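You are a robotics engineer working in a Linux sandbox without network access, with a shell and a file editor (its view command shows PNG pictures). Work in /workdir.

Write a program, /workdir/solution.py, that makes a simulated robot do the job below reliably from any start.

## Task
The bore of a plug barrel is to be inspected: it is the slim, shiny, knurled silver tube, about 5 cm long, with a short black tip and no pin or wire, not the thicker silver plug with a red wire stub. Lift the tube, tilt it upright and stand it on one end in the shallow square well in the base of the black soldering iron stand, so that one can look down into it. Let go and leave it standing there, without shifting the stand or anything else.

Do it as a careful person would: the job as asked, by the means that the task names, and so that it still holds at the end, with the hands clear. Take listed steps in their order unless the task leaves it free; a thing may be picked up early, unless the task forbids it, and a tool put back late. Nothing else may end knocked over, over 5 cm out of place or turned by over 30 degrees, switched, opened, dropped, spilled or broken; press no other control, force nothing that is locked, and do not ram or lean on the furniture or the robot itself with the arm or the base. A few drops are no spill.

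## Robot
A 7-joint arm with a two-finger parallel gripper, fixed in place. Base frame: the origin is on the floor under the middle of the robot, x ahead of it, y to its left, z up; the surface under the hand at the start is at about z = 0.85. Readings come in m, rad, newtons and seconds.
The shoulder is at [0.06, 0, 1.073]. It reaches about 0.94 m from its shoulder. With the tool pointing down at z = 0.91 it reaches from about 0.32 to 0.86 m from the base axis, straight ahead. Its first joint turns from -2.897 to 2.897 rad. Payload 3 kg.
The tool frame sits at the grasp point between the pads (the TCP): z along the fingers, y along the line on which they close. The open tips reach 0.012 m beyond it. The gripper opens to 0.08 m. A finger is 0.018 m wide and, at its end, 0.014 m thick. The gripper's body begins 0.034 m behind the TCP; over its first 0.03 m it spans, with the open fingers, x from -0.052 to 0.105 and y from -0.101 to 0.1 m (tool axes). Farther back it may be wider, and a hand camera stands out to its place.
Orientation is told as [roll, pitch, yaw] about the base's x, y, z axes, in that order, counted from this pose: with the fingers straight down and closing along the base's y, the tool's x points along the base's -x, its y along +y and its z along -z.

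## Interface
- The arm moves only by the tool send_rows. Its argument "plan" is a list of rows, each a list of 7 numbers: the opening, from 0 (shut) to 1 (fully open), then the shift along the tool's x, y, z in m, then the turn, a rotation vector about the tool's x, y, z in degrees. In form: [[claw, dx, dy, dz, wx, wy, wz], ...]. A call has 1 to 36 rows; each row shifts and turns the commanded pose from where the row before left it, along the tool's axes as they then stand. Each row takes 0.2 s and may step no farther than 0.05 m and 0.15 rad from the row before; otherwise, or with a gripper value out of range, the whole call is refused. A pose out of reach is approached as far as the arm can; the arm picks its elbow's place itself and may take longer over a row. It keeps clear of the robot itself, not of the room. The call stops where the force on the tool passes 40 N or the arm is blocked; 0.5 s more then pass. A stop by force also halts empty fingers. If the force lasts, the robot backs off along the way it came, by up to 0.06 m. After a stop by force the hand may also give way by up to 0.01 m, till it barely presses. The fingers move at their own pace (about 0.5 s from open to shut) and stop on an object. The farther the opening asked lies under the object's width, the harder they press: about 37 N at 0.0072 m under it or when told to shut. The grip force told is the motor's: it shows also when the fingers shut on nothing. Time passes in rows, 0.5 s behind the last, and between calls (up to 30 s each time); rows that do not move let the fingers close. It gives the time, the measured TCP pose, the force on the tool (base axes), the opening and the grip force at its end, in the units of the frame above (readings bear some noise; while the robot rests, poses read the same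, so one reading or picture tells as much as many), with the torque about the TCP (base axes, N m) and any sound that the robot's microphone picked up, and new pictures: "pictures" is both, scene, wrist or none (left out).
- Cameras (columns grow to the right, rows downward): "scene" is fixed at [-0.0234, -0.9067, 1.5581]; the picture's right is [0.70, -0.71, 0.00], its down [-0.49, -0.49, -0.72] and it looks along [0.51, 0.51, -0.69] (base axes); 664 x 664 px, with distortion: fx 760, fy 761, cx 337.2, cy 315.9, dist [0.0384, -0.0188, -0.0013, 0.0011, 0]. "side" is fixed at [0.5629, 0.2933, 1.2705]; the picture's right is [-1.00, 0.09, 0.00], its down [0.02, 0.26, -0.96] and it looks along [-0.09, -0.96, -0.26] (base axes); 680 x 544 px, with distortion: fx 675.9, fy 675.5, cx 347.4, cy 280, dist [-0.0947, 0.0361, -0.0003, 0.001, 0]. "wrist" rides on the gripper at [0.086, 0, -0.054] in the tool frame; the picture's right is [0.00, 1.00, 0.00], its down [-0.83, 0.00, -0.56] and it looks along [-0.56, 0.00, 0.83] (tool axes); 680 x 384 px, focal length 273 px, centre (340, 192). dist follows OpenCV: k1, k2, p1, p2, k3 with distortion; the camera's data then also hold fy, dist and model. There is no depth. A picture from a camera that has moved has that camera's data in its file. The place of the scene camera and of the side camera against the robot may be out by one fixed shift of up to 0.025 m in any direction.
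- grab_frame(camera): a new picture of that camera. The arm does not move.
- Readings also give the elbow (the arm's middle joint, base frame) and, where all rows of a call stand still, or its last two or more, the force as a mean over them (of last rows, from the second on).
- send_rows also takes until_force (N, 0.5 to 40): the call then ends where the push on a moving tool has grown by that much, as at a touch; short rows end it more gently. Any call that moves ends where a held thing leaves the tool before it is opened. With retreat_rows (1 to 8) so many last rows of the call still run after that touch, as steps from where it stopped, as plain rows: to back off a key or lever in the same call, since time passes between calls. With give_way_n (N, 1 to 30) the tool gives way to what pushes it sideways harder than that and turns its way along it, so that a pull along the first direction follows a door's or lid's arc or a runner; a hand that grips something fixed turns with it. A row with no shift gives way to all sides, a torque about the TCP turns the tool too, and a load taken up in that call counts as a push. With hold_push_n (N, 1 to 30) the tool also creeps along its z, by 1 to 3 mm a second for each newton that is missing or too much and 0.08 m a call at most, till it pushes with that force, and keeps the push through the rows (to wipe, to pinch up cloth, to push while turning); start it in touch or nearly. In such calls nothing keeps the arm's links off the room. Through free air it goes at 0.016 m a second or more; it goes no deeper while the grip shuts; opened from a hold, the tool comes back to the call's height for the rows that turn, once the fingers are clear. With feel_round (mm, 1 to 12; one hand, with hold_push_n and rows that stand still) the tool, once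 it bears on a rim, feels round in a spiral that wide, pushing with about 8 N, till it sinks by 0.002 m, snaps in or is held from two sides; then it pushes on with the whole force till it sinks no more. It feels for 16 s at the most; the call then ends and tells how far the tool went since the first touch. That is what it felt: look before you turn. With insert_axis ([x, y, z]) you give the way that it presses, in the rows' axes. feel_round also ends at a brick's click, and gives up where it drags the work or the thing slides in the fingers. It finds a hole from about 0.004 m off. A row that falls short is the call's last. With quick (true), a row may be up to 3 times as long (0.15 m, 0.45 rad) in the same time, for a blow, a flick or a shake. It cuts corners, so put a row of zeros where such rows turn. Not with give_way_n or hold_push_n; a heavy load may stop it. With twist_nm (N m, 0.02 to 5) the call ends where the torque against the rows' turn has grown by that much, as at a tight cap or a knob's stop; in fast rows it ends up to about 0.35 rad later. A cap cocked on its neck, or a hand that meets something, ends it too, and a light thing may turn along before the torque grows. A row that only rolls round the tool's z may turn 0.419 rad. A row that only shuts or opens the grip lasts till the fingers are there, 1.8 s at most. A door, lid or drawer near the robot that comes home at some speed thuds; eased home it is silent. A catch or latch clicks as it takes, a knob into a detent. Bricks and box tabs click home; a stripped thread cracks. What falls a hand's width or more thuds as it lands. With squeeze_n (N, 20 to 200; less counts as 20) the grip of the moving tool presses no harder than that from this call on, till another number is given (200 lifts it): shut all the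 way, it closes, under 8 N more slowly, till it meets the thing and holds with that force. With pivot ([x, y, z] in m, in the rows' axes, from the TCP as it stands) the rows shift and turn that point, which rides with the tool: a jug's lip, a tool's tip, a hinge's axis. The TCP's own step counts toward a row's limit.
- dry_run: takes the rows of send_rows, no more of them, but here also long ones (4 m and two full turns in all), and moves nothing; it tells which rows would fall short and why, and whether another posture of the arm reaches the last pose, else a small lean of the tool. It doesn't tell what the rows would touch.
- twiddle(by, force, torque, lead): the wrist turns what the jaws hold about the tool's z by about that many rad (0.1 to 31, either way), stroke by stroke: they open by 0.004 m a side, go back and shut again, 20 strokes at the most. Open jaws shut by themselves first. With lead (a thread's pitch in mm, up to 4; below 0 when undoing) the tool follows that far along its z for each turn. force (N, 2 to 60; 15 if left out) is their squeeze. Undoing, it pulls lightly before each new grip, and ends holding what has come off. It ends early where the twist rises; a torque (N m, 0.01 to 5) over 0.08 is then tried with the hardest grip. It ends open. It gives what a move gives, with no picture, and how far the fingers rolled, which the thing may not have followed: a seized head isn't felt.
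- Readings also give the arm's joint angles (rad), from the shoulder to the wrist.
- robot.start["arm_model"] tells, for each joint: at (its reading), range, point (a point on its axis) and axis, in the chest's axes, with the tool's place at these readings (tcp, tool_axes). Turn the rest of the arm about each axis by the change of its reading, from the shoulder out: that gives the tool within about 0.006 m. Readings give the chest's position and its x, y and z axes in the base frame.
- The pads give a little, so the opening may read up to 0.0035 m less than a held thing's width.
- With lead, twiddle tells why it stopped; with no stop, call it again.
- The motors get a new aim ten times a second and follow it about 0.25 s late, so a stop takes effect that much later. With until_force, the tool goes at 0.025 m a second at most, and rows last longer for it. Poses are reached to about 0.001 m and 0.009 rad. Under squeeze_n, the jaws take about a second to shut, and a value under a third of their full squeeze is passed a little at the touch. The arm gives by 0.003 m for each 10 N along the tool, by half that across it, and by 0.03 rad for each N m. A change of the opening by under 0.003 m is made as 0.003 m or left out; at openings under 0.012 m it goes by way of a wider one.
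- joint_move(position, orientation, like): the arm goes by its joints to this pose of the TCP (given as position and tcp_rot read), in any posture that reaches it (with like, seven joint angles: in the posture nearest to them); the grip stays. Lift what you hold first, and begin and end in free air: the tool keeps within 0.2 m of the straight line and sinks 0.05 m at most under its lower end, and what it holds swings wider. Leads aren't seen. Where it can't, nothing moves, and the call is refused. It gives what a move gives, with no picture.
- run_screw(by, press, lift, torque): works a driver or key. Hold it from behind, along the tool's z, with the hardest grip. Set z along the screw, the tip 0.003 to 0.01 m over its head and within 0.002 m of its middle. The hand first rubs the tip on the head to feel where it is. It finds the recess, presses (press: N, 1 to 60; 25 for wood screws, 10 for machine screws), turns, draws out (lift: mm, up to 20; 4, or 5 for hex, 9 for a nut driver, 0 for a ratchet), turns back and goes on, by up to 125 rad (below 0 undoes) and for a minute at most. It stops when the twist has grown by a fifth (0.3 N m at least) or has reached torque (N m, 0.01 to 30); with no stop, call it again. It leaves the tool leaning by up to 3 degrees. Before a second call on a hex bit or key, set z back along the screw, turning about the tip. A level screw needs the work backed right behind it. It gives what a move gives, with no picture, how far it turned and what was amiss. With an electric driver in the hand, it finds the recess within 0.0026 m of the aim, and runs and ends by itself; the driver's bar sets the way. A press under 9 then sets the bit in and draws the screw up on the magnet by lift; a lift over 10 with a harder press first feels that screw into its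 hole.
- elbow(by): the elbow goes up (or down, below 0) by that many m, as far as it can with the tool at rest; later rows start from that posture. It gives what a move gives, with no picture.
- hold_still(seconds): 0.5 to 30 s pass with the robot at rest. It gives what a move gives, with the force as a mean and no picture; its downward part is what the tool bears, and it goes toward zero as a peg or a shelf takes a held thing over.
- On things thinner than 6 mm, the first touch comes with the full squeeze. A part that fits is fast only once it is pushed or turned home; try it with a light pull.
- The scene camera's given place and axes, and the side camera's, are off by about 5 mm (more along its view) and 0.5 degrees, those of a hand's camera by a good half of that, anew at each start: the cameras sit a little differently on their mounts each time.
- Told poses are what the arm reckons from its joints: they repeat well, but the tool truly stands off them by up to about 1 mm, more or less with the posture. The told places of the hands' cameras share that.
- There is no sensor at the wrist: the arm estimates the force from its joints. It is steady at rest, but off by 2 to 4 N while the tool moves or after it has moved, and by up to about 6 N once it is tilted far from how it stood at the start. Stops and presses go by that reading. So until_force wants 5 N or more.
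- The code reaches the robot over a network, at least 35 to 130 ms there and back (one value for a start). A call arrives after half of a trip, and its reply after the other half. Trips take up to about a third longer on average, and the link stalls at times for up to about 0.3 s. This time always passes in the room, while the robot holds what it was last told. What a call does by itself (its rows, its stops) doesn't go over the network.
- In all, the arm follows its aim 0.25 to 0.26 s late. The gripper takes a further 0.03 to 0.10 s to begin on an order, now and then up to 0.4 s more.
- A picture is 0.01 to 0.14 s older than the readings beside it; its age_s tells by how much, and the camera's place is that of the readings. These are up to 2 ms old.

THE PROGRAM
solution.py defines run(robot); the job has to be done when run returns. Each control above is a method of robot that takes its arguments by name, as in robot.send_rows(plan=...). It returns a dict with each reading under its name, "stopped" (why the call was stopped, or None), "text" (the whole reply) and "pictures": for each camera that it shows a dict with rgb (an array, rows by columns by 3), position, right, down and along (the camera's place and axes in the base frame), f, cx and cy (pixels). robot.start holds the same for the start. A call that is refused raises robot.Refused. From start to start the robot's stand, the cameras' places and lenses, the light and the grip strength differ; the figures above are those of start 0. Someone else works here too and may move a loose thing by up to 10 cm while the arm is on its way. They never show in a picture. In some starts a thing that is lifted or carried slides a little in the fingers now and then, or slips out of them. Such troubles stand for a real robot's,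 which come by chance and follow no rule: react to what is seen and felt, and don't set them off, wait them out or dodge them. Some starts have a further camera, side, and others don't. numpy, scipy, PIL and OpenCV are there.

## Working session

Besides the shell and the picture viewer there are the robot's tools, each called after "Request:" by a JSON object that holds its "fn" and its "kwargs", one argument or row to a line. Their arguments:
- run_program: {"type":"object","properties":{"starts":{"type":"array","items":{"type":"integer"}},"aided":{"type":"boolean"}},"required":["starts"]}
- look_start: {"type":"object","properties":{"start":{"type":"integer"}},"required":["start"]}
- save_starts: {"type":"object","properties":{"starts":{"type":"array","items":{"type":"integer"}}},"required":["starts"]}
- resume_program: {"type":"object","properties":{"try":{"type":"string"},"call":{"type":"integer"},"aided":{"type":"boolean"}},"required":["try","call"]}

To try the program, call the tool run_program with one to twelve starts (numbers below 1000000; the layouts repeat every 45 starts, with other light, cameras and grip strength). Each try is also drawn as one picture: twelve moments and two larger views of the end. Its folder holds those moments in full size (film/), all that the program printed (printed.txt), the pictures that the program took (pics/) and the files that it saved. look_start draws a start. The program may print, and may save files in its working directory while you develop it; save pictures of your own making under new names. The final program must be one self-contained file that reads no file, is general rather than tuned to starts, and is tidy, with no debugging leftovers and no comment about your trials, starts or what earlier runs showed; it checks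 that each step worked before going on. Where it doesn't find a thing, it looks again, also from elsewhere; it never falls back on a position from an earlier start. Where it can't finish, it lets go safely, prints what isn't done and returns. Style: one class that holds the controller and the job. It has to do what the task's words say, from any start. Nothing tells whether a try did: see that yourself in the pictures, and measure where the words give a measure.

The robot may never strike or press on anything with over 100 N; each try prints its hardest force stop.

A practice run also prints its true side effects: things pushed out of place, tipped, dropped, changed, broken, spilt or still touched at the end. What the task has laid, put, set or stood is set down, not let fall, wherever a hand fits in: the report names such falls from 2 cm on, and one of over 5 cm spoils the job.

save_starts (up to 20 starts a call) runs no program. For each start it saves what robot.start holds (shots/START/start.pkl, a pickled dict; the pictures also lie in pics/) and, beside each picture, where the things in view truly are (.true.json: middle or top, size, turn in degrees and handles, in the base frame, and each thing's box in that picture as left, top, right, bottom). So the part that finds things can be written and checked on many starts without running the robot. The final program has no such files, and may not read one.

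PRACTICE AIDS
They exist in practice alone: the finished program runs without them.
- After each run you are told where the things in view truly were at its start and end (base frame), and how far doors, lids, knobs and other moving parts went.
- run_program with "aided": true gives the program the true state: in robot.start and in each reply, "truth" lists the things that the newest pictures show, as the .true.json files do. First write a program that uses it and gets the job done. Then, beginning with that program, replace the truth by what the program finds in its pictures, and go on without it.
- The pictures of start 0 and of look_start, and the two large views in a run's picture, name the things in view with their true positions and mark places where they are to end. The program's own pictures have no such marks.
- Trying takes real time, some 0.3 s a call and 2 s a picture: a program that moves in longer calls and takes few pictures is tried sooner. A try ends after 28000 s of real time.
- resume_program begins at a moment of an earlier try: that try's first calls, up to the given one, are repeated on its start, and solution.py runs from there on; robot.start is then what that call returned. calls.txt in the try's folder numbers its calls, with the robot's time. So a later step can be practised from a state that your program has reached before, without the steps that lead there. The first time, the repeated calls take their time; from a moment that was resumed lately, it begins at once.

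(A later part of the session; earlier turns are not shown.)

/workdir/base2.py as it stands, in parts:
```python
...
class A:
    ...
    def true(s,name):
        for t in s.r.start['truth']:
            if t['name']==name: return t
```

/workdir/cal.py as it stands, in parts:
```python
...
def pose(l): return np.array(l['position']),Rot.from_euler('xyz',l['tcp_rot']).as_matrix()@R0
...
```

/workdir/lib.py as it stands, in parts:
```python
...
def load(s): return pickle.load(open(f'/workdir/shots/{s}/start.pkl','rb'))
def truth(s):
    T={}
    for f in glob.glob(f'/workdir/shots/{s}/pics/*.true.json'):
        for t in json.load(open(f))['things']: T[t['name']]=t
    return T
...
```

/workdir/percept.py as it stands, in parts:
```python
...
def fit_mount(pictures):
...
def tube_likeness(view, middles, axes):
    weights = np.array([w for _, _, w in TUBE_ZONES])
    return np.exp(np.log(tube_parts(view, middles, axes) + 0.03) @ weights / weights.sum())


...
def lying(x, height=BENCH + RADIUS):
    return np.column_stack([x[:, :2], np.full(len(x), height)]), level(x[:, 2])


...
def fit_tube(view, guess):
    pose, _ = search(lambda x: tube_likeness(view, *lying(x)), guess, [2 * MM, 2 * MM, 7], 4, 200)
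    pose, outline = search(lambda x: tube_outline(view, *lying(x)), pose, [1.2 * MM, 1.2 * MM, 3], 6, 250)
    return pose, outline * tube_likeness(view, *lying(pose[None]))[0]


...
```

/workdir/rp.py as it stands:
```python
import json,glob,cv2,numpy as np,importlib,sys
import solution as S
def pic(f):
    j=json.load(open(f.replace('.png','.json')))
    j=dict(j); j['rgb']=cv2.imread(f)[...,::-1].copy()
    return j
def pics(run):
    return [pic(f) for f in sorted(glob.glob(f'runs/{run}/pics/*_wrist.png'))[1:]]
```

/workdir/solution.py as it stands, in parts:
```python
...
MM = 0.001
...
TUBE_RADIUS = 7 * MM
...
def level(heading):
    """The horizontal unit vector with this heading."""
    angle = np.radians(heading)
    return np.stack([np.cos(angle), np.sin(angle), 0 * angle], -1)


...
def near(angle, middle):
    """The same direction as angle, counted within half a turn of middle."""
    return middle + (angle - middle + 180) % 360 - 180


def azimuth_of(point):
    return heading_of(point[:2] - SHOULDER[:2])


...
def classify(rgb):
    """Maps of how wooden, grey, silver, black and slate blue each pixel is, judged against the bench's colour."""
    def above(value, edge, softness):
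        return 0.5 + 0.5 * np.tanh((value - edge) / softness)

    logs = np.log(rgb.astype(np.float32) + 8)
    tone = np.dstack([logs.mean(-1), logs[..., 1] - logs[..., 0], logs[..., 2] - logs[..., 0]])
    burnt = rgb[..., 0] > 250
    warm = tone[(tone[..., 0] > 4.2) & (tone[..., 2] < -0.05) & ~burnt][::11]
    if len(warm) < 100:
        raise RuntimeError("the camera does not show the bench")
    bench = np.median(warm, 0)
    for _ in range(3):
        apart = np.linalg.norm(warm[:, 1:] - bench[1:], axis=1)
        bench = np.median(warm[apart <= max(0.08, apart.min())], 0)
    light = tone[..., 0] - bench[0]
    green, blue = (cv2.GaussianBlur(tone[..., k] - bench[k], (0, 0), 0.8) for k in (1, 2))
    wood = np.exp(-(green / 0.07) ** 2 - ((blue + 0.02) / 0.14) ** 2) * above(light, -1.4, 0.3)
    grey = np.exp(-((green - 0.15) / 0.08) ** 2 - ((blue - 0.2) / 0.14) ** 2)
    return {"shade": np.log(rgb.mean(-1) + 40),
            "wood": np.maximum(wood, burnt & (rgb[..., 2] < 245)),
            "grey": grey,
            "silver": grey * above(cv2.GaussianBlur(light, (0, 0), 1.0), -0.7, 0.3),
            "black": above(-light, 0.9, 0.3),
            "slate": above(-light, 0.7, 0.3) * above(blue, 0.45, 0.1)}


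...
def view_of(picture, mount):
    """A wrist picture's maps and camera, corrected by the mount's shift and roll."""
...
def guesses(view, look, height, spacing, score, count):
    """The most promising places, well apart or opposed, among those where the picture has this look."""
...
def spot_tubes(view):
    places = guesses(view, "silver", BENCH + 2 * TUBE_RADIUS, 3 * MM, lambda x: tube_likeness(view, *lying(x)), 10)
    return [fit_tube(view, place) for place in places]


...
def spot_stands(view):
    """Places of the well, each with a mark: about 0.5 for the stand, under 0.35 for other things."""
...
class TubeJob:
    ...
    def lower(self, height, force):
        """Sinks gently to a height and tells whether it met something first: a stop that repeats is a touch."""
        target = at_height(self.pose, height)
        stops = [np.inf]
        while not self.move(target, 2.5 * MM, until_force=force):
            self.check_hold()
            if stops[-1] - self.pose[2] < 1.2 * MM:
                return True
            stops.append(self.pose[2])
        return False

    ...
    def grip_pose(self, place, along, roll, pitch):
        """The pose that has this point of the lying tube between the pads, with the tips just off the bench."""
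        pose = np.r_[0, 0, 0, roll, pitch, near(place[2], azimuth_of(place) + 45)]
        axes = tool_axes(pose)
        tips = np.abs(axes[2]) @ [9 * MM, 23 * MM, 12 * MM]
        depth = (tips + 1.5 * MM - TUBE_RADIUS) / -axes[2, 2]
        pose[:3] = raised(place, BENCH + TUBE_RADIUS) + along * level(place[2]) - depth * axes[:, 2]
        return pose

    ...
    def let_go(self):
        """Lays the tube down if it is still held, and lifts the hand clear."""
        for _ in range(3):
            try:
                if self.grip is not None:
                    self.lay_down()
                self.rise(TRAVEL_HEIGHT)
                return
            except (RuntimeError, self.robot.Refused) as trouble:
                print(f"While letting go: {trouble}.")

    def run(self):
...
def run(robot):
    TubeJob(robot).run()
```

View /workdir/v/s112.png

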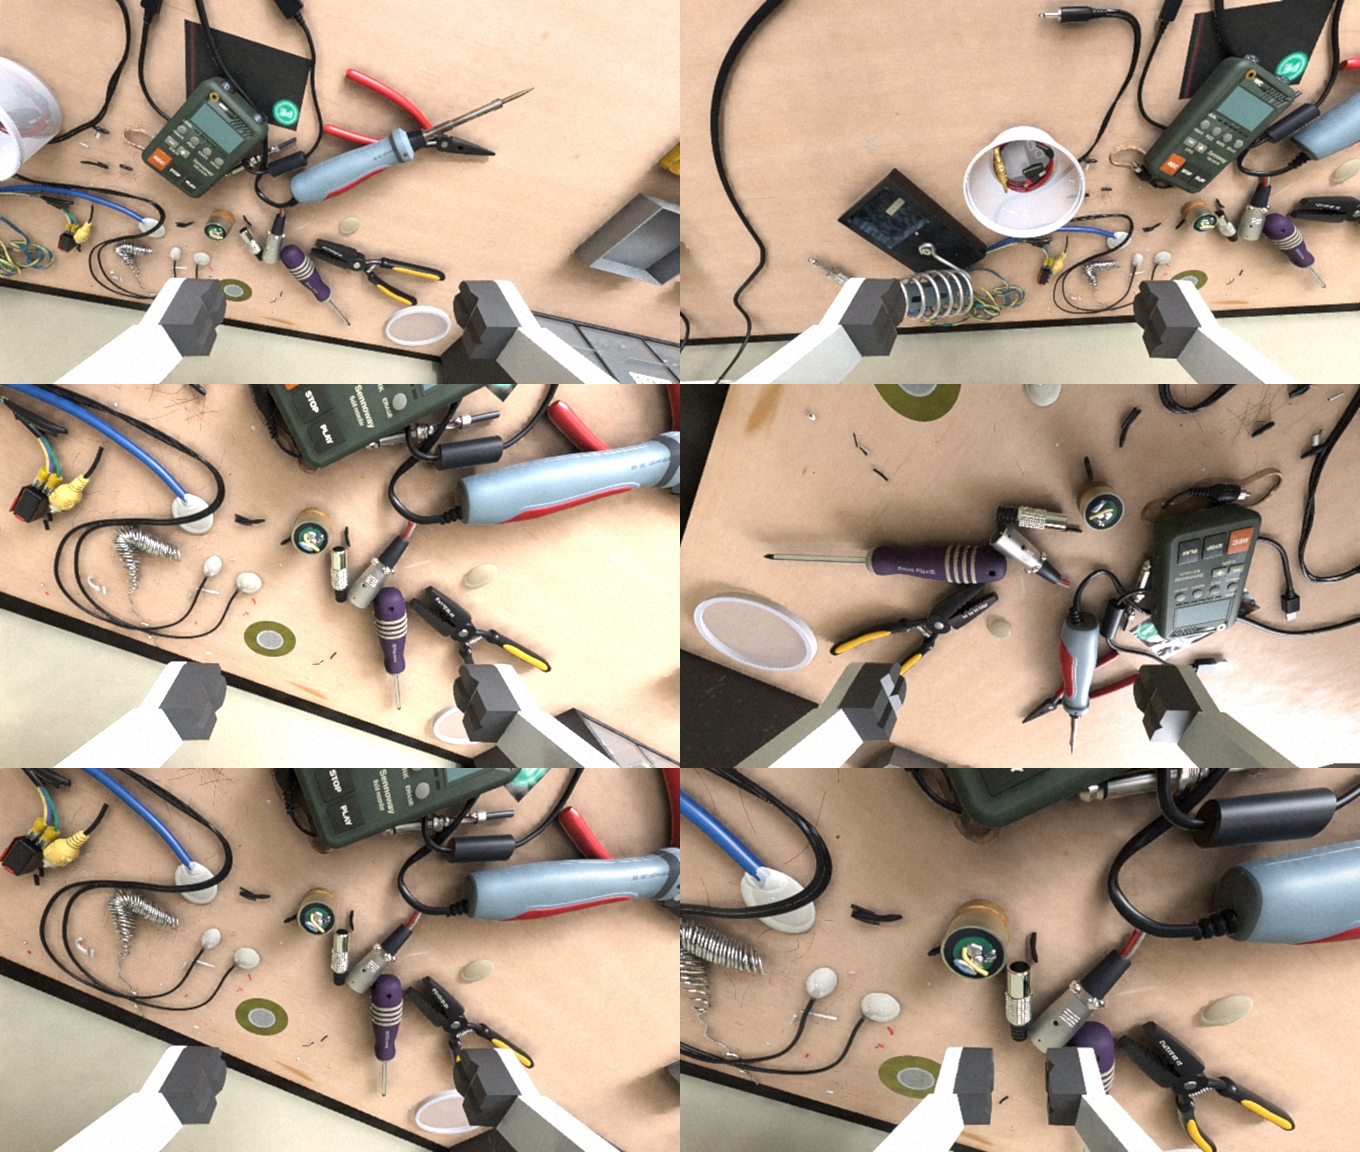

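```bash
cd /workdir && python3 - <<'E'
from rp import *
np.set_printoptions(precision=4,suppress=True)
P=pics('013_start112')
m,k=S.fit_mount(P[:4])
rows=[]
for i in (5,7):
    v=S.view_of(P[i],m)
    print(S.fit_tube(v,np.array([.715,-.451,350.])), S.tube_likeness(v,*S.lying(np.array([[.715,-.451,350.]]))))
    g=S.guesses(v, "silver", S.BENCH + 2 * S.TUBE_RADIUS, 3 * S.MM, lambda x: S.tube_likeness(v, *S.lying(x)), 10)
    print(np.round(np.c_[g,S.tube_likeness(v,*S.lying(np.array(g)))],3))
    rows.append(np.hstack([P[i]['rgb'][...,::-1],(np.dstack([v.maps['black'],v.maps['silver'],v.maps['wood']])*255).astype(np.uint8)]))
cv2.imwrite('v/s112m.png',np.vstack(rows))
E
```

```text
(array([  0.7144,  -0.4509, 350.4431]), np.float64(0.48318973301460444)) [0.792]
[[  0.855  -0.579 108.      0.845]
 [  0.957  -0.426 324.      0.835]
 [  0.87   -0.567 108.      0.82 ]
 [  0.879  -0.555 108.      0.817]
 [  0.843  -0.588 168.      0.798]
 [  0.939  -0.441 312.      0.794]
 [  0.954  -0.468 192.      0.772]
 [  0.888  -0.54   84.      0.771]
 [  0.927  -0.495 192.      0.768]
 [  0.795  -0.315 324.      0.765]]
(array([  0.7147,  -0.4512, 350.1625]), np.float64(0.501528097992633)) [0.8384]
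[[  0.717  -0.45  348.      0.772]
 [  0.72   -0.423 132.      0.707]
 [  0.978  -0.459 132.      0.696]
 [  0.654  -0.582 216.      0.695]
 [  0.732  -0.438 288.      0.668]
 [  0.651  -0.588 120.      0.662]
 [  0.996  -0.45  120.      0.655]
 [  0.999  -0.435 132.      0.653]
 [  0.708  -0.45  168.      0.646]
 [  0.936  -0.501 144.      0.637]]
```

View /workdir/v/s112m.png

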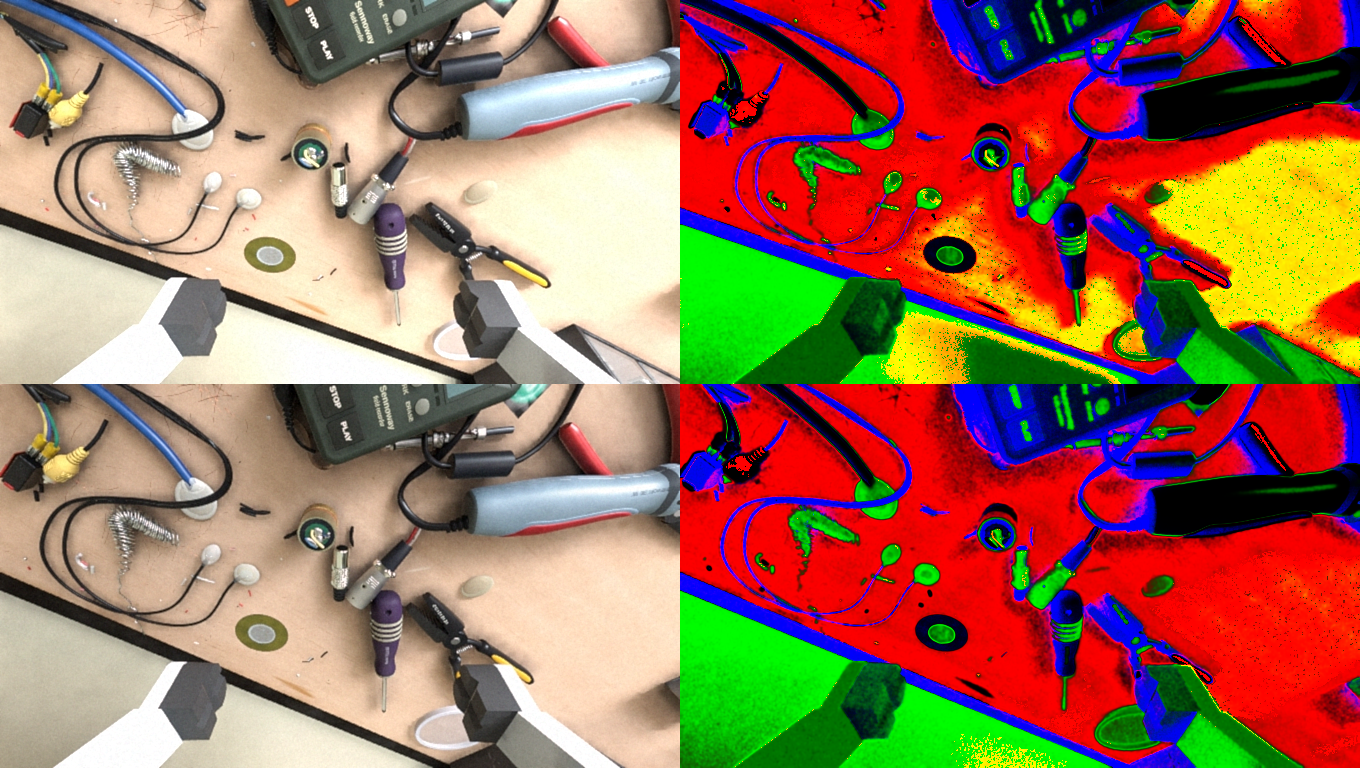

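```bash
cd /workdir && cp solution.py core.py && python3 - <<'E'
s=open('core.py').read()
def rep(a,b,n=1):
    global s
    assert s.count(a)==n,(a,s.count(a))
    s=s.replace(a,b)

rep('''    grey = np.exp(-((green - 0.15) / 0.08) ** 2 - ((blue - 0.2) / 0.14) ** 2)
    return {"shade": np.log(rgb.mean(-1) + 40),
            "wood": np.maximum(wood, burnt & (rgb[..., 2] < 245)),
''','''    glare = cv2.medianBlur(np.uint8(rgb[..., 0] > 245), 9)
    grey = np.exp(-((green - 0.15) / 0.08) ** 2 - ((blue - 0.2) / 0.14) ** 2) * (1 - glare)
    return {"shade": np.log(rgb.mean(-1) + 40),
            "wood": np.maximum(wood, burnt & (rgb[..., 2] < 245)),
''')
open('core.py','w').write(s)
E
cat > ev.py <<'E'
import sys,importlib,glob,json,cv2,numpy as np
from multiprocessing import Pool
S=importlib.import_module(sys.argv[1])
def pic(f):
    j=dict(json.load(open(f.replace('.png','.json')))); j['rgb']=cv2.imread(f)[...,::-1].copy(); return j
T=np.array([[.644,-.522],[.679,-.487],[.715,-.452]])
def one(run):
    P=[pic(f) for f in sorted(glob.glob(f'{run}/pics/*_wrist.png'))[1:]]
    m,k=S.fit_mount(P[:4])
    out=f'{run[-3:]} mount {k:.2f} |'
    for i in (0,1,5):
        v=S.view_of(P[i],m); f=S.spot_tubes(v)
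        tr=[b for a,b in f if np.linalg.norm(T-a[:2],axis=1).min()<.008 and abs(S.near(a[2]+10,0))<20]
        fa=[b for a,b in f if not(np.linalg.norm(T-a[:2],axis=1).min()<.008 and abs(S.near(a[2]+10,0))<20)]
        out+=f' {max(tr,default=0):.2f}/{max(fa,default=0):.2f}'
    out+=' | stand'
    for i in (1,2,-2):
        f=sorted(S.spot_stands(S.view_of(P[i],m)),key=lambda x:-x[1]); out+=f' {f[0][1]:.2f}/{f[1][1]:.2f}'
    out+=' | burnt '+' '.join(f'{(p["rgb"][...,0]>250).mean():.2f}' for p in P)
    return out
if __name__=='__main__':
    with Pool(2) as p:
        for o in p.imap(one,sorted(sum((glob.glob(g) for g in sys.argv[2:]),[]))): print(o)
E
python3 ev.py sol_v1 'runs/013_*' ; python3 ev.py core 'runs/013_*'
```

```text
101 mount 0.65 | 0.00/0.09 0.21/0.18 0.57/0.23 | stand 0.07/0.06 0.49/0.21 0.52/0.09 | burnt 0.00 0.00 0.00 0.00 0.00 0.00 0.00 0.00 0.00 0.00 0.00
102 mount 0.67 | 0.40/0.19 0.47/0.27 0.58/0.23 | stand 0.57/0.22 0.50/0.14 0.50/0.32 | burnt 0.04 0.03 0.04 0.04 0.04 0.00 0.00 0.02 0.00 0.00 0.00
103 mount 0.68 | 0.46/0.22 0.45/0.24 0.54/0.25 | stand 0.57/0.21 0.49/0.28 0.50/0.44 | burnt 0.00 0.00 0.00 0.00 0.00 0.00 0.00 0.00 0.00 0.00 0.00
104 mount 0.50 | 0.00/0.10 0.00/0.17 0.43/0.21 | stand 0.06/0.05 0.18/0.10 0.52/0.21 | burnt 0.00 0.00 0.01 0.00 0.00 0.00 0.00 0.00 0.00 0.00 0.00
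105 mount 0.61 | 0.43/0.23 0.47/0.25 0.57/0.25 | stand 0.64/0.19 0.52/0.26 0.51/0.32 | burnt 0.02 0.02 0.02 0.03 0.02 0.04 0.00 0.01 0.01 0.00 0.00
106 mount 0.69 | 0.44/0.21 0.39/0.23 0.58/0.24 | stand 0.62/0.17 0.55/0.16 0.49/0.10 | burnt 0.04 0.08 0.03 0.02 0.17 0.07 0.04 0.00 0.00 0.01 0.00
107 mount 0.49 | 0.00/0.09 0.11/0.16 0.42/0.20 | stand 0.06/0.05 0.07/0.07 0.49/0.22 | burnt 0.01 0.00 0.01 0.02 0.00 0.00 0.00 0.00 0.00 0.00 0.00
108 mount 0.63 | 0.00/0.17 0.35/0.19 0.50/0.23 | stand 0.08/0.08 0.54/0.18 0.47/0.27 | burnt 0.19 0.12 0.02 0.14 0.09 0.01 0.00 0.00 0.00 0.00 0.00
109 mount 0.68 | 0.00/0.09 0.23/0.23 0.63/0.24 | stand 0.11/0.11 0.15/0.12 0.52/0.52 | burnt 0.02 0.01 0.00 0.00 0.04 0.04 0.03 0.00 0.00 0.00 0.00
110 mount 0.62 | 0.42/0.19 0.38/0.22 0.54/0.24 | stand 0.62/0.21 0.49/0.23 0.46/0.09 | burnt 0.00 0.02 0.03 0.08 0.02 0.02 0.02 0.00 0.01 0.00 0.00
111 mount 0.50 | 0.00/0.09 0.18/0.21 0.42/0.22 | stand 0.07/0.06 0.52/0.06 0.48/0.25 | burnt 0.03 0.02 0.02 0.00 0.00 0.00 0.00 0.00 0.00 0.00 0.00
112 mount 0.56 | 0.35/0.20 0.37/0.20 0.00/0.20 | stand 0.64/0.15 0.55/0.20 0.48/0.12 | burnt 0.25 0.06 0.02 0.03 0.17 0.31 0.10 0.12 0.07 0.09 0.13 0.11 0.04
101 mount 0.65 | 0.00/0.09 0.21/0.18 0.57/0.23 | stand 0.07/0.06 0.49/0.21 0.52/0.09 | burnt 0.00 0.00 0.00 0.00 0.00 0.00 0.00 0.00 0.00 0.00 0.00
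102 mount 0.67 | 0.40/0.19 0.47/0.27 0.58/0.23 | stand 0.57/0.22 0.50/0.14 0.50/0.32 | burnt 0.04 0.03 0.04 0.04 0.04 0.00 0.00 0.02 0.00 0.00 0.00
103 mount 0.68 | 0.46/0.22 0.45/0.24 0.54/0.25 | stand 0.57/0.21 0.49/0.28 0.50/0.44 | burnt 0.00 0.00 0.00 0.00 0.00 0.00 0.00 0.00 0.00 0.00 0.00
104 mount 0.50 | 0.00/0.10 0.00/0.17 0.43/0.21 | stand 0.06/0.05 0.18/0.10 0.52/0.21 | burnt 0.00 0.00 0.01 0.00 0.00 0.00 0.00 0.00 0.00 0.00 0.00
105 mount 0.61 | 0.43/0.23 0.47/0.25 0.57/0.25 | stand 0.64/0.19 0.52/0.26 0.51/0.32 | burnt 0.02 0.02 0.02 0.03 0.02 0.04 0.00 0.01 0.01 0.00 0.00
106 mount 0.69 | 0.44/0.21 0.39/0.23 0.58/0.24 | stand 0.62/0.17 0.55/0.16 0.49/0.10 | burnt 0.04 0.08 0.03 0.02 0.17 0.07 0.04 0.00 0.00 0.01 0.00
107 mount 0.49 | 0.00/0.09 0.11/0.16 0.42/0.20 | stand 0.06/0.05 0.07/0.07 0.49/0.22 | burnt 0.01 0.00 0.01 0.02 0.00 0.00 0.00 0.00 0.00 0.00 0.00
108 mount 0.63 | 0.00/0.17 0.35/0.19 0.50/0.23 | stand 0.08/0.08 0.54/0.18 0.47/0.27 | burnt 0.19 0.12 0.02 0.14 0.09 0.01 0.00 0.00 0.00 0.00 0.00
109 mount 0.68 | 0.00/0.04 0.23/0.23 0.63/0.24 | stand 0.11/0.11 0.15/0.12 0.52/0.52 | burnt 0.02 0.01 0.00 0.00 0.04 0.04 0.03 0.00 0.00 0.00 0.00
110 mount 0.62 | 0.42/0.19 0.38/0.22 0.54/0.24 | stand 0.62/0.21 0.49/0.23 0.46/0.09 | burnt 0.00 0.02 0.03 0.08 0.02 0.02 0.02 0.00 0.01 0.00 0.00
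111 mount 0.50 | 0.00/0.09 0.18/0.21 0.42/0.22 | stand 0.07/0.06 0.52/0.06 0.48/0.25 | burnt 0.03 0.02 0.02 0.00 0.00 0.00 0.00 0.00 0.00 0.00 0.00
112 mount 0.56 | 0.35/0.20 0.37/0.20 0.47/0.21 | stand 0.64/0.15 0.55/0.20 0.48/0.12 | burnt 0.25 0.06 0.02 0.03 0.17 0.31 0.10 0.12 0.07 0.09 0.13 0.11 0.04
```

```bash
cd /workdir && cat > t.py <<'E'
import core as S, pickle, numpy as np, glob, json
from ev import pic,T
np.set_printoptions(precision=3,suppress=True)
mids=[]
for s in range(60):
    st=pickle.load(open(f'shots/{s}/start.pkl','rb')); sc=st['pictures']['scene']
    eye,along=np.array(sc['position']),np.array(sc['along'])
    mids.append(round(S.azimuth_of(eye+along*(S.BENCH-eye[2])/along[2])))
print(mids)
for r in ('103','109'):
    P=[pic(f) for f in sorted(glob.glob(f'runs/013_start{r}/pics/*_wrist.png'))[1:]]
    m,k=S.fit_mount(P[:4]); print(S.spot_stands(S.view_of(P[-2],m)))
seen={}
for s in range(0,60):
    for f in glob.glob(f'shots/{s}/pics/*.true.json'):
        d=json.load(open(f))
        d=d['things'] if isinstance(d,dict) and 'things' in d else d
        if s==0 and 'scene' in f: print(str(d)[:400])
        break
E
python3 t.py; sed -n 1,30p lib.py
```

```text
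import pickle, json, glob, os, numpy as np, cv2
def load(s): return pickle.load(open(f'/workdir/shots/{s}/start.pkl','rb'))
def truth(s):
    T={}
    for f in glob.glob(f'/workdir/shots/{s}/pics/*.true.json'):
        for t in json.load(open(f))['things']: T[t['name']]=t
    return T
def project(c,P):
    P=np.asarray(P,float)-np.asarray(c['position'])
    z=P@np.asarray(c['along']); x=P@np.asarray(c['right'])/z; y=P@np.asarray(c['down'])/z
    if c.get('dist') is not None:
        k1,k2,p1,p2,k3=c['dist']; r2=x*x+y*y; g=1+k1*r2+k2*r2*r2+k3*r2**3
        x,y=x*g+2*p1*x*y+p2*(r2+2*x*x), y*g+p1*(r2+2*y*y)+2*p2*x*y
    return np.stack([c['f']*x+c['cx'], c.get('fy',c['f'])*y+c['cy']],-1)
def grid(ims,cols):
    ims=list(ims)
    h=max(i.shape[0] for i in ims); w=max(i.shape[1] for i in ims)
    ims=[cv2.copyMakeBorder(i,0,h-i.shape[0],0,w-i.shape[1],0) for i in ims]
    while len(ims)%cols: ims.append(ims[0]*0)
    return np.vstack([np.hstack(ims[i:i+cols]) for i in range(0,len(ims),cols)])
def ortho(c,centre,yaw,half,res,z=None):
    n=int(round(half/res)); a=np.arange(-n,n+1)*res
    U,V=np.meshgrid(a,-a); t=np.radians(yaw)
    P=np.stack([centre[0]+U*np.cos(t)-V*np.sin(t),centre[1]+U*np.sin(t)+V*np.cos(t),np.full_like(U,centre[2] if z is None else z)],-1)
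    uv=project(c,P).astype(np.float32)
    return cv2.remap(np.ascontiguousarray(c['rgb'][:,:,::-1]),uv[...,0],uv[...,1],cv2.INTER_CUBIC)
def ticks(im,res,step=0.01):
    n=im.shape[0]//2
    for i in range(-30,31):
        for j in range(-30,31):Traceback (most recent call last):
  File "/workdir/t.py", line 2, in <module>
    from ev import pic,T
  File "/workdir/ev.py", line 3, in <module>
    S=importlib.import_module(sys.argv[1])
                              ~~~~~~~~^^^
IndexError: list index out of range
```

```bash
cd /workdir && cat > t.py <<'E'
import sys; sys.argv=['x','core']
import core as S, pickle, numpy as np, glob, json, lib
from ev import pic,T
np.set_printoptions(precision=3,suppress=True)
mids=[]
for s in range(60):
    st=lib.load(s); sc=st['pictures']['scene']
    eye,along=np.array(sc['position']),np.array(sc['along'])
    tr=lib.truth(s); b=tr['knurled plug barrel']['middle']
    mids.append((round(S.azimuth_of(eye+along*(S.BENCH-eye[2])/along[2])),round(S.azimuth_of(np.array(b)))))
print(mids)
for r in ('103','109'):
    P=[pic(f) for f in sorted(glob.glob(f'runs/013_start{r}/pics/*_wrist.png'))[1:]]
    m,k=S.fit_mount(P[:4]); print(S.spot_stands(S.view_of(P[-2],m)))
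seen={}
for s in range(60):
    tr=lib.truth(s)
    if abs(tr['knurled plug barrel']['middle'][0]-.644)<.01: seen.update(tr)
for n,t in seen.items():
    p=np.array(t.get('middle',t.get('top')))
    if p[2]+t.get('size',[0,0,0])[2]/2>0.9: print(n,p,t.get('size'),'r %.2f az %.0f'%(np.linalg.norm(p[:2]-[.06,0]),S.azimuth_of(p)))
E
python3 t.py
```

```text
Traceback (most recent call last):
  File "/workdir/t.py", line 9, in <module>
    tr=lib.truth(s); b=tr['knurled plug barrel']['middle']
                       ~~~~~~~~~~~~~~~~~~~~~~~~~^^^^^^^^^^
KeyError: 'middle'
```

```bash
cd /workdir && python3 -c "
import lib; print(lib.truth(0)['knurled plug barrel'])"; sed -n 30,60p lib.py
```

```text
{'name': 'knurled plug barrel', 'centre': [0.644, -0.522, 0.857], 'size': [0.014, 0.014, 0.048], 'yaw': 86.0, 'tilt': 90, 'foot_top_z': [0.85, 0.864], 'box': [467, 312, 498, 331]}
        for j in range(-30,31):
            cv2.circle(im,(int(n+i*step/res),int(n+j*step/res)),3 if i==j==0 else 1,(0,0,255) if (i and j) else (0,255,255),-1)
    return im
S11=(13,14,15,16,17,18,19,20,21,22,23,42,50)
def snap(s,n,run='011'): return pickle.load(open(f'/workdir/runs/{run}_start{s}/snap{n:02d}.pkl','rb'))
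def thing(d,name):
    for t in d['truth']:
        if t['name']==name: return t
```

```bash
cd /workdir && sed -i "s/\['middle'\]/['centre']/g; s/t.get('middle',t.get('top'))/t.get('centre',t.get('top'))/; s/if p\[2\]+t.get('size',\[0,0,0\])\[2\]\/2>0.9/if t.get('foot_top_z',[0,0])[1]>0.91/; s/t.get('size'),'r/t.get('size'),t.get('foot_top_z'),'r/" t.py && python3 t.py
```

```text
[(-41, -42), (-32, -35), (-35, -38), (-34, -42), (-64, -35), (-20, 10), (-33, -42), (-62, -35), (-38, -38), (-33, -42), (-66, -35), (-34, -38), (-46, -42), (-33, -35), (-69, -38), (-73, -42), (-28, -35), (-28, -38), (-36, -42), (-27, -35), (-34, -38), (-73, -42), (-66, -35), (-36, -38), (-72, -42), (-66, -35), (-71, -38), (-32, -42), (-30, -35), (-36, -38), (-65, -35), (-32, -38), (-29, -35), (-71, -38), (-38, -38), (-67, -38), (-32, -38), (-31, -38), (-42, -38), (-65, -38), (-34, -38), (-68, -38), (-20, 10), (-34, -38), (-28, -38), (-41, -42), (-65, -35), (-68, -38), (-37, -42), (-64, -35), (-23, 10), (-36, -42), (-25, -35), (-39, -38), (-70, -42), (-27, -35), (-24, -38), (-39, -42), (-70, -35), (-32, -38)]
[(array([  0.419,  -0.667, 346.772]), np.float64(0.4973537702400706)), (array([  0.442,  -0.708, 132.43 ]), np.float64(0.054228810414182656)), (array([  0.419,  -0.667, -12.357]), np.float64(0.44131458751897906))]
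[(array([  0.418,  -0.668, 346.864]), np.float64(0.5174468240251942)), (array([  0.418,  -0.668, -13.152]), np.float64(0.5170057087352383)), (array([  0.455,  -0.697, 149.878]), np.float64(0.07893311155044881))]
```

```bash
cd /workdir && cat > t.py <<'E'
import core as S, numpy as np, lib
seen={}
for s in range(60):
    tr=lib.truth(s)
    if abs(tr['knurled plug barrel']['centre'][0]-.644)<.01: seen.update(tr)
for n,t in seen.items():
    p=np.array(t.get('centre',t.get('top',[0,0,0])))
    if p[2]>0.878 and 'key' not in n: print(n,p,t.get('size'),'r %.2f az %.0f'%(np.linalg.norm(p[:2]-[.06,0]),S.azimuth_of(p)))
print([ (s,lib.truth(s)['knurled plug barrel']['centre']) for s in (5,42,50)])
E
python3 t.py
```

```text
clear plastic tub [ 0.419 -0.602  0.879] [0.093, 0.093, 0.059] r 0.70 az -59
[(5, [0.825, 0.136, 0.857]), (42, [0.825, 0.136, 0.857]), (50, [0.825, 0.136, 0.857])]
```

View /workdir/runs/013_start109/film.png

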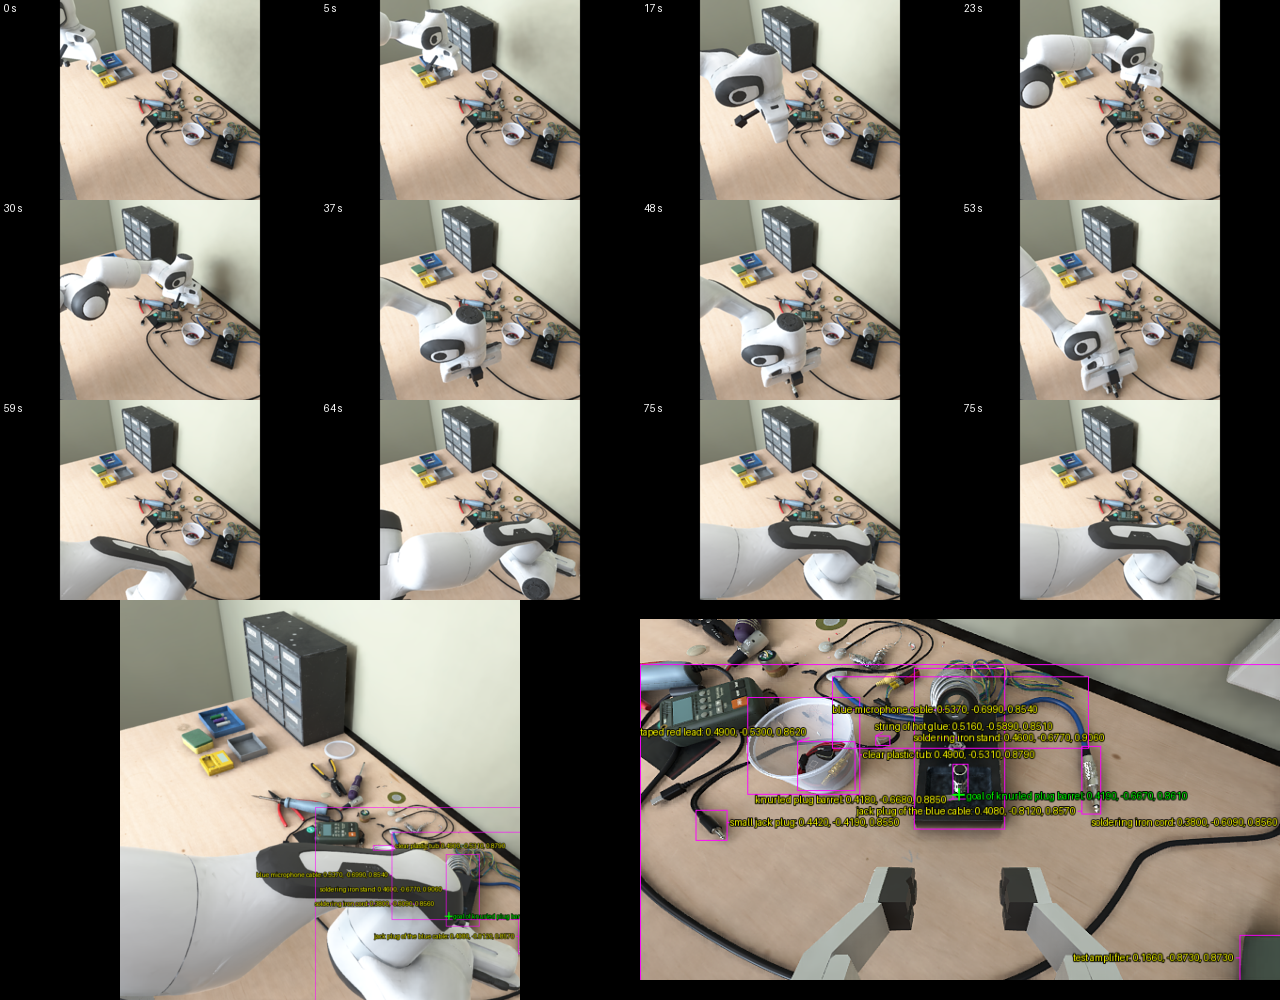

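Request:
{"fn": "run_program", "kwargs": {
  "starts": [95]
}}

```text
start 95: the program crashed; ended at 67 s after 38 calls; force stops 0; side effects: jack barrel is still touched; picture: runs/014_start95/film.png
truly, at the start (base frame, m): knurled plug barrel middle [0.825, 0.136, 0.857], turned 131.0 degrees; iron stand sponge well top [0.768, -0.226, 0.861], turned -148.0 degrees; usb plug middle [0.579, 0.121, 0.854], turned 52.0 degrees; pliers arm middle [0.627, 0.238, 0.854], turned to -0.0 degrees (shut 0.0, open 30.0); usb lead middle [0.644, 0.16, 0.853]; long-nose pliers middle [0.651, 0.254, 0.854], turned -90.0 degrees; mini usb plug middle [0.605, 0.037, 0.854], turned -16.0 degrees; small clear bag middle [0.647, 0.103, 0.85], its own corners [[0.615, 0.151, 0.85], [0.617, 0.055, 0.85], [0.679, 0.056, 0.85], [0.676, 0.152, 0.85]], 100% lying open
truly, at the end (base frame, m): knurled plug barrel middle [0.493, -0.249, 0.93], turned 164.0 degrees; iron stand sponge well top [0.768, -0.226, 0.861], turned -148.0 degrees; new brass piezo disc middle [0.505, -0.33, 0.85], turned -90.0 degrees; soldering iron cord middle [0.7, -0.212, 0.856]; brass tip cleaner middle [0.525, -0.46, 0.859], turned -90.0 degrees; tip cleaner tray middle [0.525, -0.46, 0.854], turned -90.0 degrees; small jack plug middle [0.608, -0.034, 0.855], turned -97.0 degrees; clear plastic tub middle [0.722, -0.08, 0.879], turned -90.0 degrees; taped red lead middle [0.721, -0.079, 0.862], turned -90.0 degrees; mini usb plug middle [0.605, 0.037, 0.854], turned -16.0 degrees; soldering iron stand middle [0.804, -0.203, 0.906], turned -148.0 degrees; string of hot glue middle [0.781, -0.102, 0.851], turned -90.0 degrees; spool of solder middle [0.58, -0.56, 0.864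], turned -90.0 degrees; twin lead middle [0.762, -0.029, 0.852]; amplifier power key middle [0.702, -0.521, 0.895], slid to -0.0 (shut 0.0, open 0.001); thick black insulation offcut middle [0.77, -0.027, 0.852], turned -90.0 degrees
truly, parts that move: pliers arm turns from 0 (shut) to 30 (open) degrees: -0 at the start, -0 to -0 on the way, -0 at the end; sprung tester contact slides from 0 (shut) to 3 (open) mm: -0 at the start, -0 to -0 on the way, -0 at the end; wire stripper lever turns from 0 (shut) to 11 (open) degrees: -0 at the start, -0 to -0 on the way, -0 at the end; recorder gain plus key slides from 0 (shut) to 1 (open) mm: -0 at the start, -0 to -0 on the way, -0 at the end; recorder play key slides from 0 (shut) to 1 (open) mm: -0 at the start, -0 to -0 on the way, -0 at the end; recorder gain minus key slides from 0 (shut) to 1 (open) mm: -0 at the start, -0 to -0 on the way, -0 at the end; recorder stop key slides from 0 (shut) to 1 (open) mm: -0 at the start, -0 to -0 on the way, -0 at the end; recorder erase key slides from 0 (shut) to 1 (open) mm: -0 at the start, -0 to -0 on the way, -0 at the end
Traceback (most recent call last):
  File "solution.py", line 791, in run
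    TubeJob(_Logged(robot, HOOK and HOOK(robot))).run()
    ~~~~~~~~~~~~~~~~~~~~~~~~~~~~~~~~~~~~~~~~~~~~~~~~~^^
  File "solution.py", line 744, in run
    self.attempt()
    ~~~~~~~~~~~~^^
  File "solution.py", line 726, in attempt
    held = self.pick_slanted()
  File "solution.py", line 676, in pick_slanted
    pose, (middle, axis) = grip_pose(place, *grip), lying(place)
                                                    ~~~~~^^^^^^^
  File "solution.py", line 339, in lying
    return raised(places, BENCH + TUBE_RADIUS), level(places[:, 2])
                                                      ~~~~~~^^^^^^
IndexError: too many indices for array: array is 1-dimensional, but 2 were indexed
```

```bash
cd /workdir && python3 - <<'E'
s=open('core.py').read()
s=s.replace("level(places[:, 2])\n\n\ndef fit_tube","level(places[..., 2])\n\n\ndef fit_tube")
s=s.replace("except (RuntimeError, self.robot.Refused) as trouble","except Exception as trouble")
open('core.py','w').write(s)
E
grep -n "def lying" -A2 core.py; cat core.py tail_log.py > solution.py; cut -c1-200 runs/014_start95/log.txt
```

```text
338:def lying(places):
339-    return raised(places, BENCH + TUBE_RADIUS), level(places[..., 2])
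340-
1 t=2.4 travel<survey<find_stand p=[0.5194, 0.4446, 1.04] r=[0.2, 0.1, 44.3] w=0.0802 F=[-0.8, 1.2, 1.2]  
2 t=3.2 rest<picture<survey<find_stand p=[0.5201, 0.4449, 1.0401] r=[0.2, 0.1, 44.2] w=0.0802 F=[-0.6, -0.2, 1.6]  
3 t=5.2 travel<survey<find_stand p=[0.6602, 0.218, 1.041] r=[0.3, -0.3, 19.8] w=0.0802 F=[-0.1, 1.3, 0.1]  
4 t=5.9 rest<picture<survey<find_stand p=[0.6604, 0.2181, 1.0411] r=[-0.1, -0.2, 19.8] w=0.0802 F=[-0.5, 0.0, 0.1]  
5 t=7.8 travel<survey<find_stand p=[0.6994, -0.0449, 1.0392] r=[0.1, 0.0, -3.9] w=0.0802 F=[-1.9, 1.1, 1.4]  
6 t=8.6 rest<picture<survey<find_stand p=[0.6994, -0.0451, 1.0392] r=[-0.1, 0.0, -3.9] w=0.0802 F=[-1.4, 0.9, 1.3]  
7 t=10.6 travel<survey<find_stand p=[0.625, -0.3002, 1.0394] r=[0.1, 0.5, -28.3] w=0.0802 F=[-0.5, 1.0, 1.5]  
8 t=11.3 rest<picture<survey<find_stand p=[0.6246, -0.3009, 1.0396] r=[0.0, 0.4, -28.2] w=0.0802 F=[-0.7, -0.2, 0.8]  
9 t=16.3 travel<find_bare_place p=[0.4733, -0.0726, 1.0796] r=[-0.2, -0.7, -9.8] w=0.0802 F=[0.5, -0.1, 1.7]  
10 t=17.1 rest<picture<look<find_bare_place p=[0.4735, -0.0726, 1.0798] r=[0.0, -0.5, -9.8] w=0.0802 F=[0.4, 0.8, 2.0]  
11 t=19.9 travel<inspect<find_tube p=[0.7845, 0.1278, 0.9893] r=[0.1, 0.3, 10.0] w=0.0802 F=[-0.8, -0.3, 0.9]  
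12 t=20.6 rest<picture<look<inspect p=[0.784, 0.1277, 0.9891] r=[0.2, 0.1, 10.0] w=0.0802 F=[-1.2, 0.1, 0.6]  
13 t=22.8 travel<inspect<find_tube p=[0.7914, 0.1112, 0.9895] r=[0.2, 0.3, 35.8] w=0.0802 F=[-0.2, 0.5, 1.2]  
14 t=23.5 rest<picture<look<inspect p=[0.7914, 0.1114, 0.9897] r=[0.1, 0.3, 35.6] w=0.0802 F=[-0.4, 0.7, 0.9]  
15 t=25.5 rest<set_opening<pick_from_above p=[0.7914, 0.1114, 0.9897] r=[0.1, 0.3, 35.6] w=0.0179 F=[-0.2, 0.4, 1.1]  
16 dry 'every row is in reach'
17 t=26.3 go<pick_from_above p=[0.8102, 0.1244, 0.9916] r=[0.0, -0.2, 35.1] w=0.0179 F=[-1.7, -0.2, -0.4]  
18 t=29.9 lower<descend<pick_from_above p=[0.81, 0.1248, 0.915] r=[0.1, -0.2, 35.1] w=0.0179 F=[-1.5, -0.2, 1.8]  
19 t=30.6 rest<picture<look<see_tube p=[0.8101, 0.1249, 0.9155] r=[0.1, -0.2, 35.1] w=0.0179 F=[-1.5, 0.0, 2.2]  
20 t=31.4 go<take<pick_from_above p=[0.8103, 0.1248, 0.9154] r=[0.1, -0.2, 34.6] w=0.0179 F=[-0.7, 0.3, 0.6]  
21 t=36.3 lower<descend<take<pick_from_above p=[0.8097, 0.1244, 0.8659] r=[0.1, -0.2, 34.6] w=0.0179 F=[-0.5, 0.4, 1.9] stopped in row 21: the force on the tool changed by as much as was ask 
22 t=37.3 lower<descend<take<pick_from_above p=[0.8093, 0.1259, 0.8657] r=[0.2, 0.2, 34.6] w=0.0179 F=[-1.1, -0.4, 5.5]  
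23 t=38.2 rest<set_opening<take<pick_from_above p=[0.8095, 0.1262, 0.8658] r=[-0.1, 0.1, 34.6] w=0.011 F=[-1.2, -0.2, 6.0]  
24 t=39.6 rise<take<pick_from_above p=[0.8097, 0.1262, 0.9396] r=[-0.1, 0.3, 34.6] w=0.011 F=[-0.9, -0.2, -0.5]  
25 t=44.2 go<lay_down p=[0.4975, -0.2301, 0.9416] r=[-0.1, -0.3, -105.1] w=0.011 F=[-0.2, -0.5, 1.7]  
26 t=45.0 go<lay_down p=[0.4977, -0.2303, 0.9416] r=[-0.1, -0.3, -105.0] w=0.011 F=[-0.4, -0.6, 1.3]  
27 t=50.4 lower<lay_down p=[0.4975, -0.2306, 0.8819] r=[-0.1, -0.3, -105.1] w=0.011 F=[-0.8, -0.1, 0.8]  
28 t=52.6 lower<lay_down p=[0.4972, -0.23, 0.8654] r=[-0.1, -0.3, -105.1] w=0.011 F=[-0.7, 0.2, 0.8] stopped in row 8: the force on the tool changed by as much as was aske 
29 t=53.6 lower<lay_down p=[0.4975, -0.2304, 0.8654] r=[-0.1, -0.3, -105.1] w=0.011 F=[-1.5, 0.3, 2.7] stopped in row 2: the force on the tool changed by as much as was aske 
30 t=54.9 rest<set_opening<lay_down p=[0.4975, -0.2305, 0.8654] r=[-0.1, -0.3, -105.1] w=0.0179 F=[-1.1, 0.0, 2.3]  
31 t=55.8 rest<set_opening<lay_down p=[0.4975, -0.2304, 0.8654] r=[-0.1, -0.3, -105.1] w=0.0258 F=[-1.2, -0.1, 2.1]  
32 t=57.0 rise<lay_down p=[0.4973, -0.2302, 0.9148] r=[-0.1, -0.3, -105.0] w=0.0258 F=[-0.2, 0.2, 0.2]  
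33 t=57.7 go<pick_slanted p=[0.498, -0.2313, 0.9148] r=[0.3, 0.0, -104.6] w=0.0258 F=[-0.8, 0.5, 0.5]  
34 t=58.5 rest<picture<look<see_tube p=[0.4979, -0.2315, 0.9148] r=[0.3, 0.0, -104.6] w=0.0258 F=[-1.0, 0.5, 0.4]  
35 t=60.1 go<take<pick_slanted p=[0.496, -0.2397, 0.915] r=[-0.3, -30.0, -105.6] w=0.0258 F=[0.4, 0.0, 1.1]  
36 t=64.6 lower<descend<take<pick_slanted p=[0.4963, -0.2397, 0.8669] r=[-0.3, -29.9, -105.6] w=0.0258 F=[-1.1, -1.0, 2.9]  
37 t=65.6 rest<set_opening<take<pick_slanted p=[0.4963, -0.2396, 0.867] r=[-0.3, -29.9, -105.6] w=0.0125 F=[-1.1, -0.6, 3.2]  
38 t=66.9 rise<take<pick_slanted p=[0.4957, -0.2394, 0.9394] r=[-0.3, -29.9, -105.5] w=0.0125 F=[0.5, -1.4, 0.9]  
```

Request:
{"fn": "run_program", "kwargs": {
  "starts": [87]
}}

```text
start 87: the program ran to its end; ended at 91 s after 50 calls; force stops 0; side effects: none; picture: runs/015_start87/film.png
truly, at the start (base frame, m): knurled plug barrel middle [0.825, 0.136, 0.857], turned 131.0 degrees; iron stand sponge well top [0.768, -0.226, 0.861], turned -148.0 degrees; new brass piezo disc middle [0.505, -0.33, 0.85], turned -90.0 degrees
truly, at the end (base frame, m): knurled plug barrel middle [0.767, -0.225, 0.885], turned 32.0 degrees; iron stand sponge well top [0.768, -0.226, 0.861], turned -148.0 degrees; soldering iron cord middle [0.7, -0.212, 0.856]; soldering iron stand middle [0.804, -0.203, 0.906], turned -148.0 degrees; new brass piezo disc middle [0.505, -0.33, 0.85], turned -90.0 degrees; clear plastic tub middle [0.722, -0.08, 0.879], turned -90.0 degrees; jack plug of the blue cable middle [0.862, -0.336, 0.857], turned -112.0 degrees; taped red lead middle [0.721, -0.079, 0.862], turned -90.0 degrees; string of hot glue middle [0.781, -0.102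, 0.851], turned -90.0 degrees; amplifier gain knob middle [0.732, -0.522, 0.903], turned to 0.0 degrees (shut 0.0, open 270.0); brass tip cleaner middle [0.525, -0.46, 0.859], turned -90.0 degrees; tip cleaner tray middle [0.525, -0.46, 0.854], turned -90.0 degrees; blue microphone cable middle [0.874, -0.165, 0.854]; small jack plug middle [0.608, -0.034, 0.855], turned -97.0 degrees; test amplifier middle [0.735, -0.55, 0.873], turned -90.0 degrees; taped splice middle [0.833, -0.071, 0.853], turned -90.0 degrees
truly, parts that move: sprung tester contact slides from 0 (shut) to 3 (open) mm: -0 at the start, -0 to -0 on the way, -0 at the end; pliers arm turns from 0 (shut) to 30 (open) degrees: -0 at the start, -0 to -0 on the way, -0 at the end; wire stripper lever turns from 0 (shut) to 11 (open) degrees: -0 at the start, -0 to -0 on the way, -0 at the end; recorder erase key slides from 0 (shut) to 1 (open) mm: -0 at the start, -0 to -0 on the way, -0 at the end; recorder mark key slides from 0 (shut) to 1 (open) mm: -0 at the start, -0 to -0 on the way, -0 at the end; recorder file key slides from 0 (shut) to 1 (open) mm: -0 at the start, -0 to -0 on the way, -0 at the end; recorder power key slides from 0 (shut) to 1 (open) mm: -0 at the start, -0 to -0 on the way, -0 at the end; recorder record key slides from 0 (shut) to 1 (open) mm: -0 at the start, -0 to -0 on the way, -0 at the end
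Done: the tube stands upright in the well.
```

```bash
cd /workdir && python3 - <<'E'
s=open('core.py').read()
def rep(a,b,n=1):
    global s
    assert s.count(a)==n,(a,s.count(a))
    s=s.replace(a,b)
rep("depth = (tips + 1.5 * MM - TUBE_RADIUS) / -axes[2, 2]","depth = max(8 * MM, (tips + 1.5 * MM - TUBE_RADIUS) / -axes[2, 2])")
rep('''        """Sinks gently to a height and tells whether it met something first: a stop that repeats is a touch."""
''','''        """Sinks gently to a height and tells whether it met something first. An early stop has to repeat to count."""
''')
rep("if last_stop - self.pose[2] < 1.2 * MM:","if last_stop - self.pose[2] < 1.2 * MM or self.pose[2] - height < 2 * MM:")
rep("self.pose[2] > height + 3 * MM","self.pose[2] > height + 2 * MM")
open('core.py','w').write(s)
E
cat > tail_fault.py <<'E'


def HOOK(robot):
    seed = int(abs(robot.start["position"][0] * 1e4 + robot.start["position"][1] * 7e4 + robot.start["pictures"]["wrist"]["rgb"].sum()))
    rng = np.random.default_rng(seed)
    kind = KINDS[rng.integers(len(KINDS))]
    state = {"done": False}
    print("FAULT", kind)
    g = globals()
    if kind == "blind_held":
        real, n = g["fit_held"], [0]
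        def fake(*a):
            n[0] += 1
            m, ax, k = real(*a)
            return m, ax, (0 if n[0] <= 4 else k)
        g["fit_held"] = fake
    if kind == "blind_tube":
        real, n = g["tube_leads"], [0]
        def fake(v):
            n[0] += 1
            L = real(v)
            return [p for p in L if abs(radius_of(p) - 0.785) > 0.02] if n[0] <= 3 else L
        g["tube_leads"] = fake
    where = {"lift1": ["rise", "take", "pick_from_above"], "carry": ["go", "lay_down"], "lift2": ["rise", "take", "pick_slanted"],
             "turn": ["go", "face_the_well"], "over": ["go", "stand_in_well"], "set": ["lower", "stand_in_well"]}.get(kind)

    def hook(L, stack, kw):
        if state["done"] or where is None or stack[:len(where)] != where:
            return
        state["done"] = True
        plan = kw["plan"]
        k = int(rng.integers(1, max(2, len(plan)))) if kind != "set" else 5
        L._r.send_rows(plan=plan[:k])
        r = L._r.send_rows(plan=[[0.25, 0, 0, 0, 0, 0, 0]])
        L._r.send_rows(plan=[[0, 0, 0, 0, 0, 0, 0]])
        L.f.write(f"DROP at {r['position']}\n")
        print("DROP at", r["position"])
        kw["plan"] = plan[k:] or [[0, 0, 0, 0, 0, 0, 0]]
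    return hook
E
(cat core.py tail_log.py tail_fault.py; echo 'KINDS = ["lift1", "carry", "lift2", "turn", "blind_held", "blind_tube"]') > solution.py
```

```text
(no output)
```

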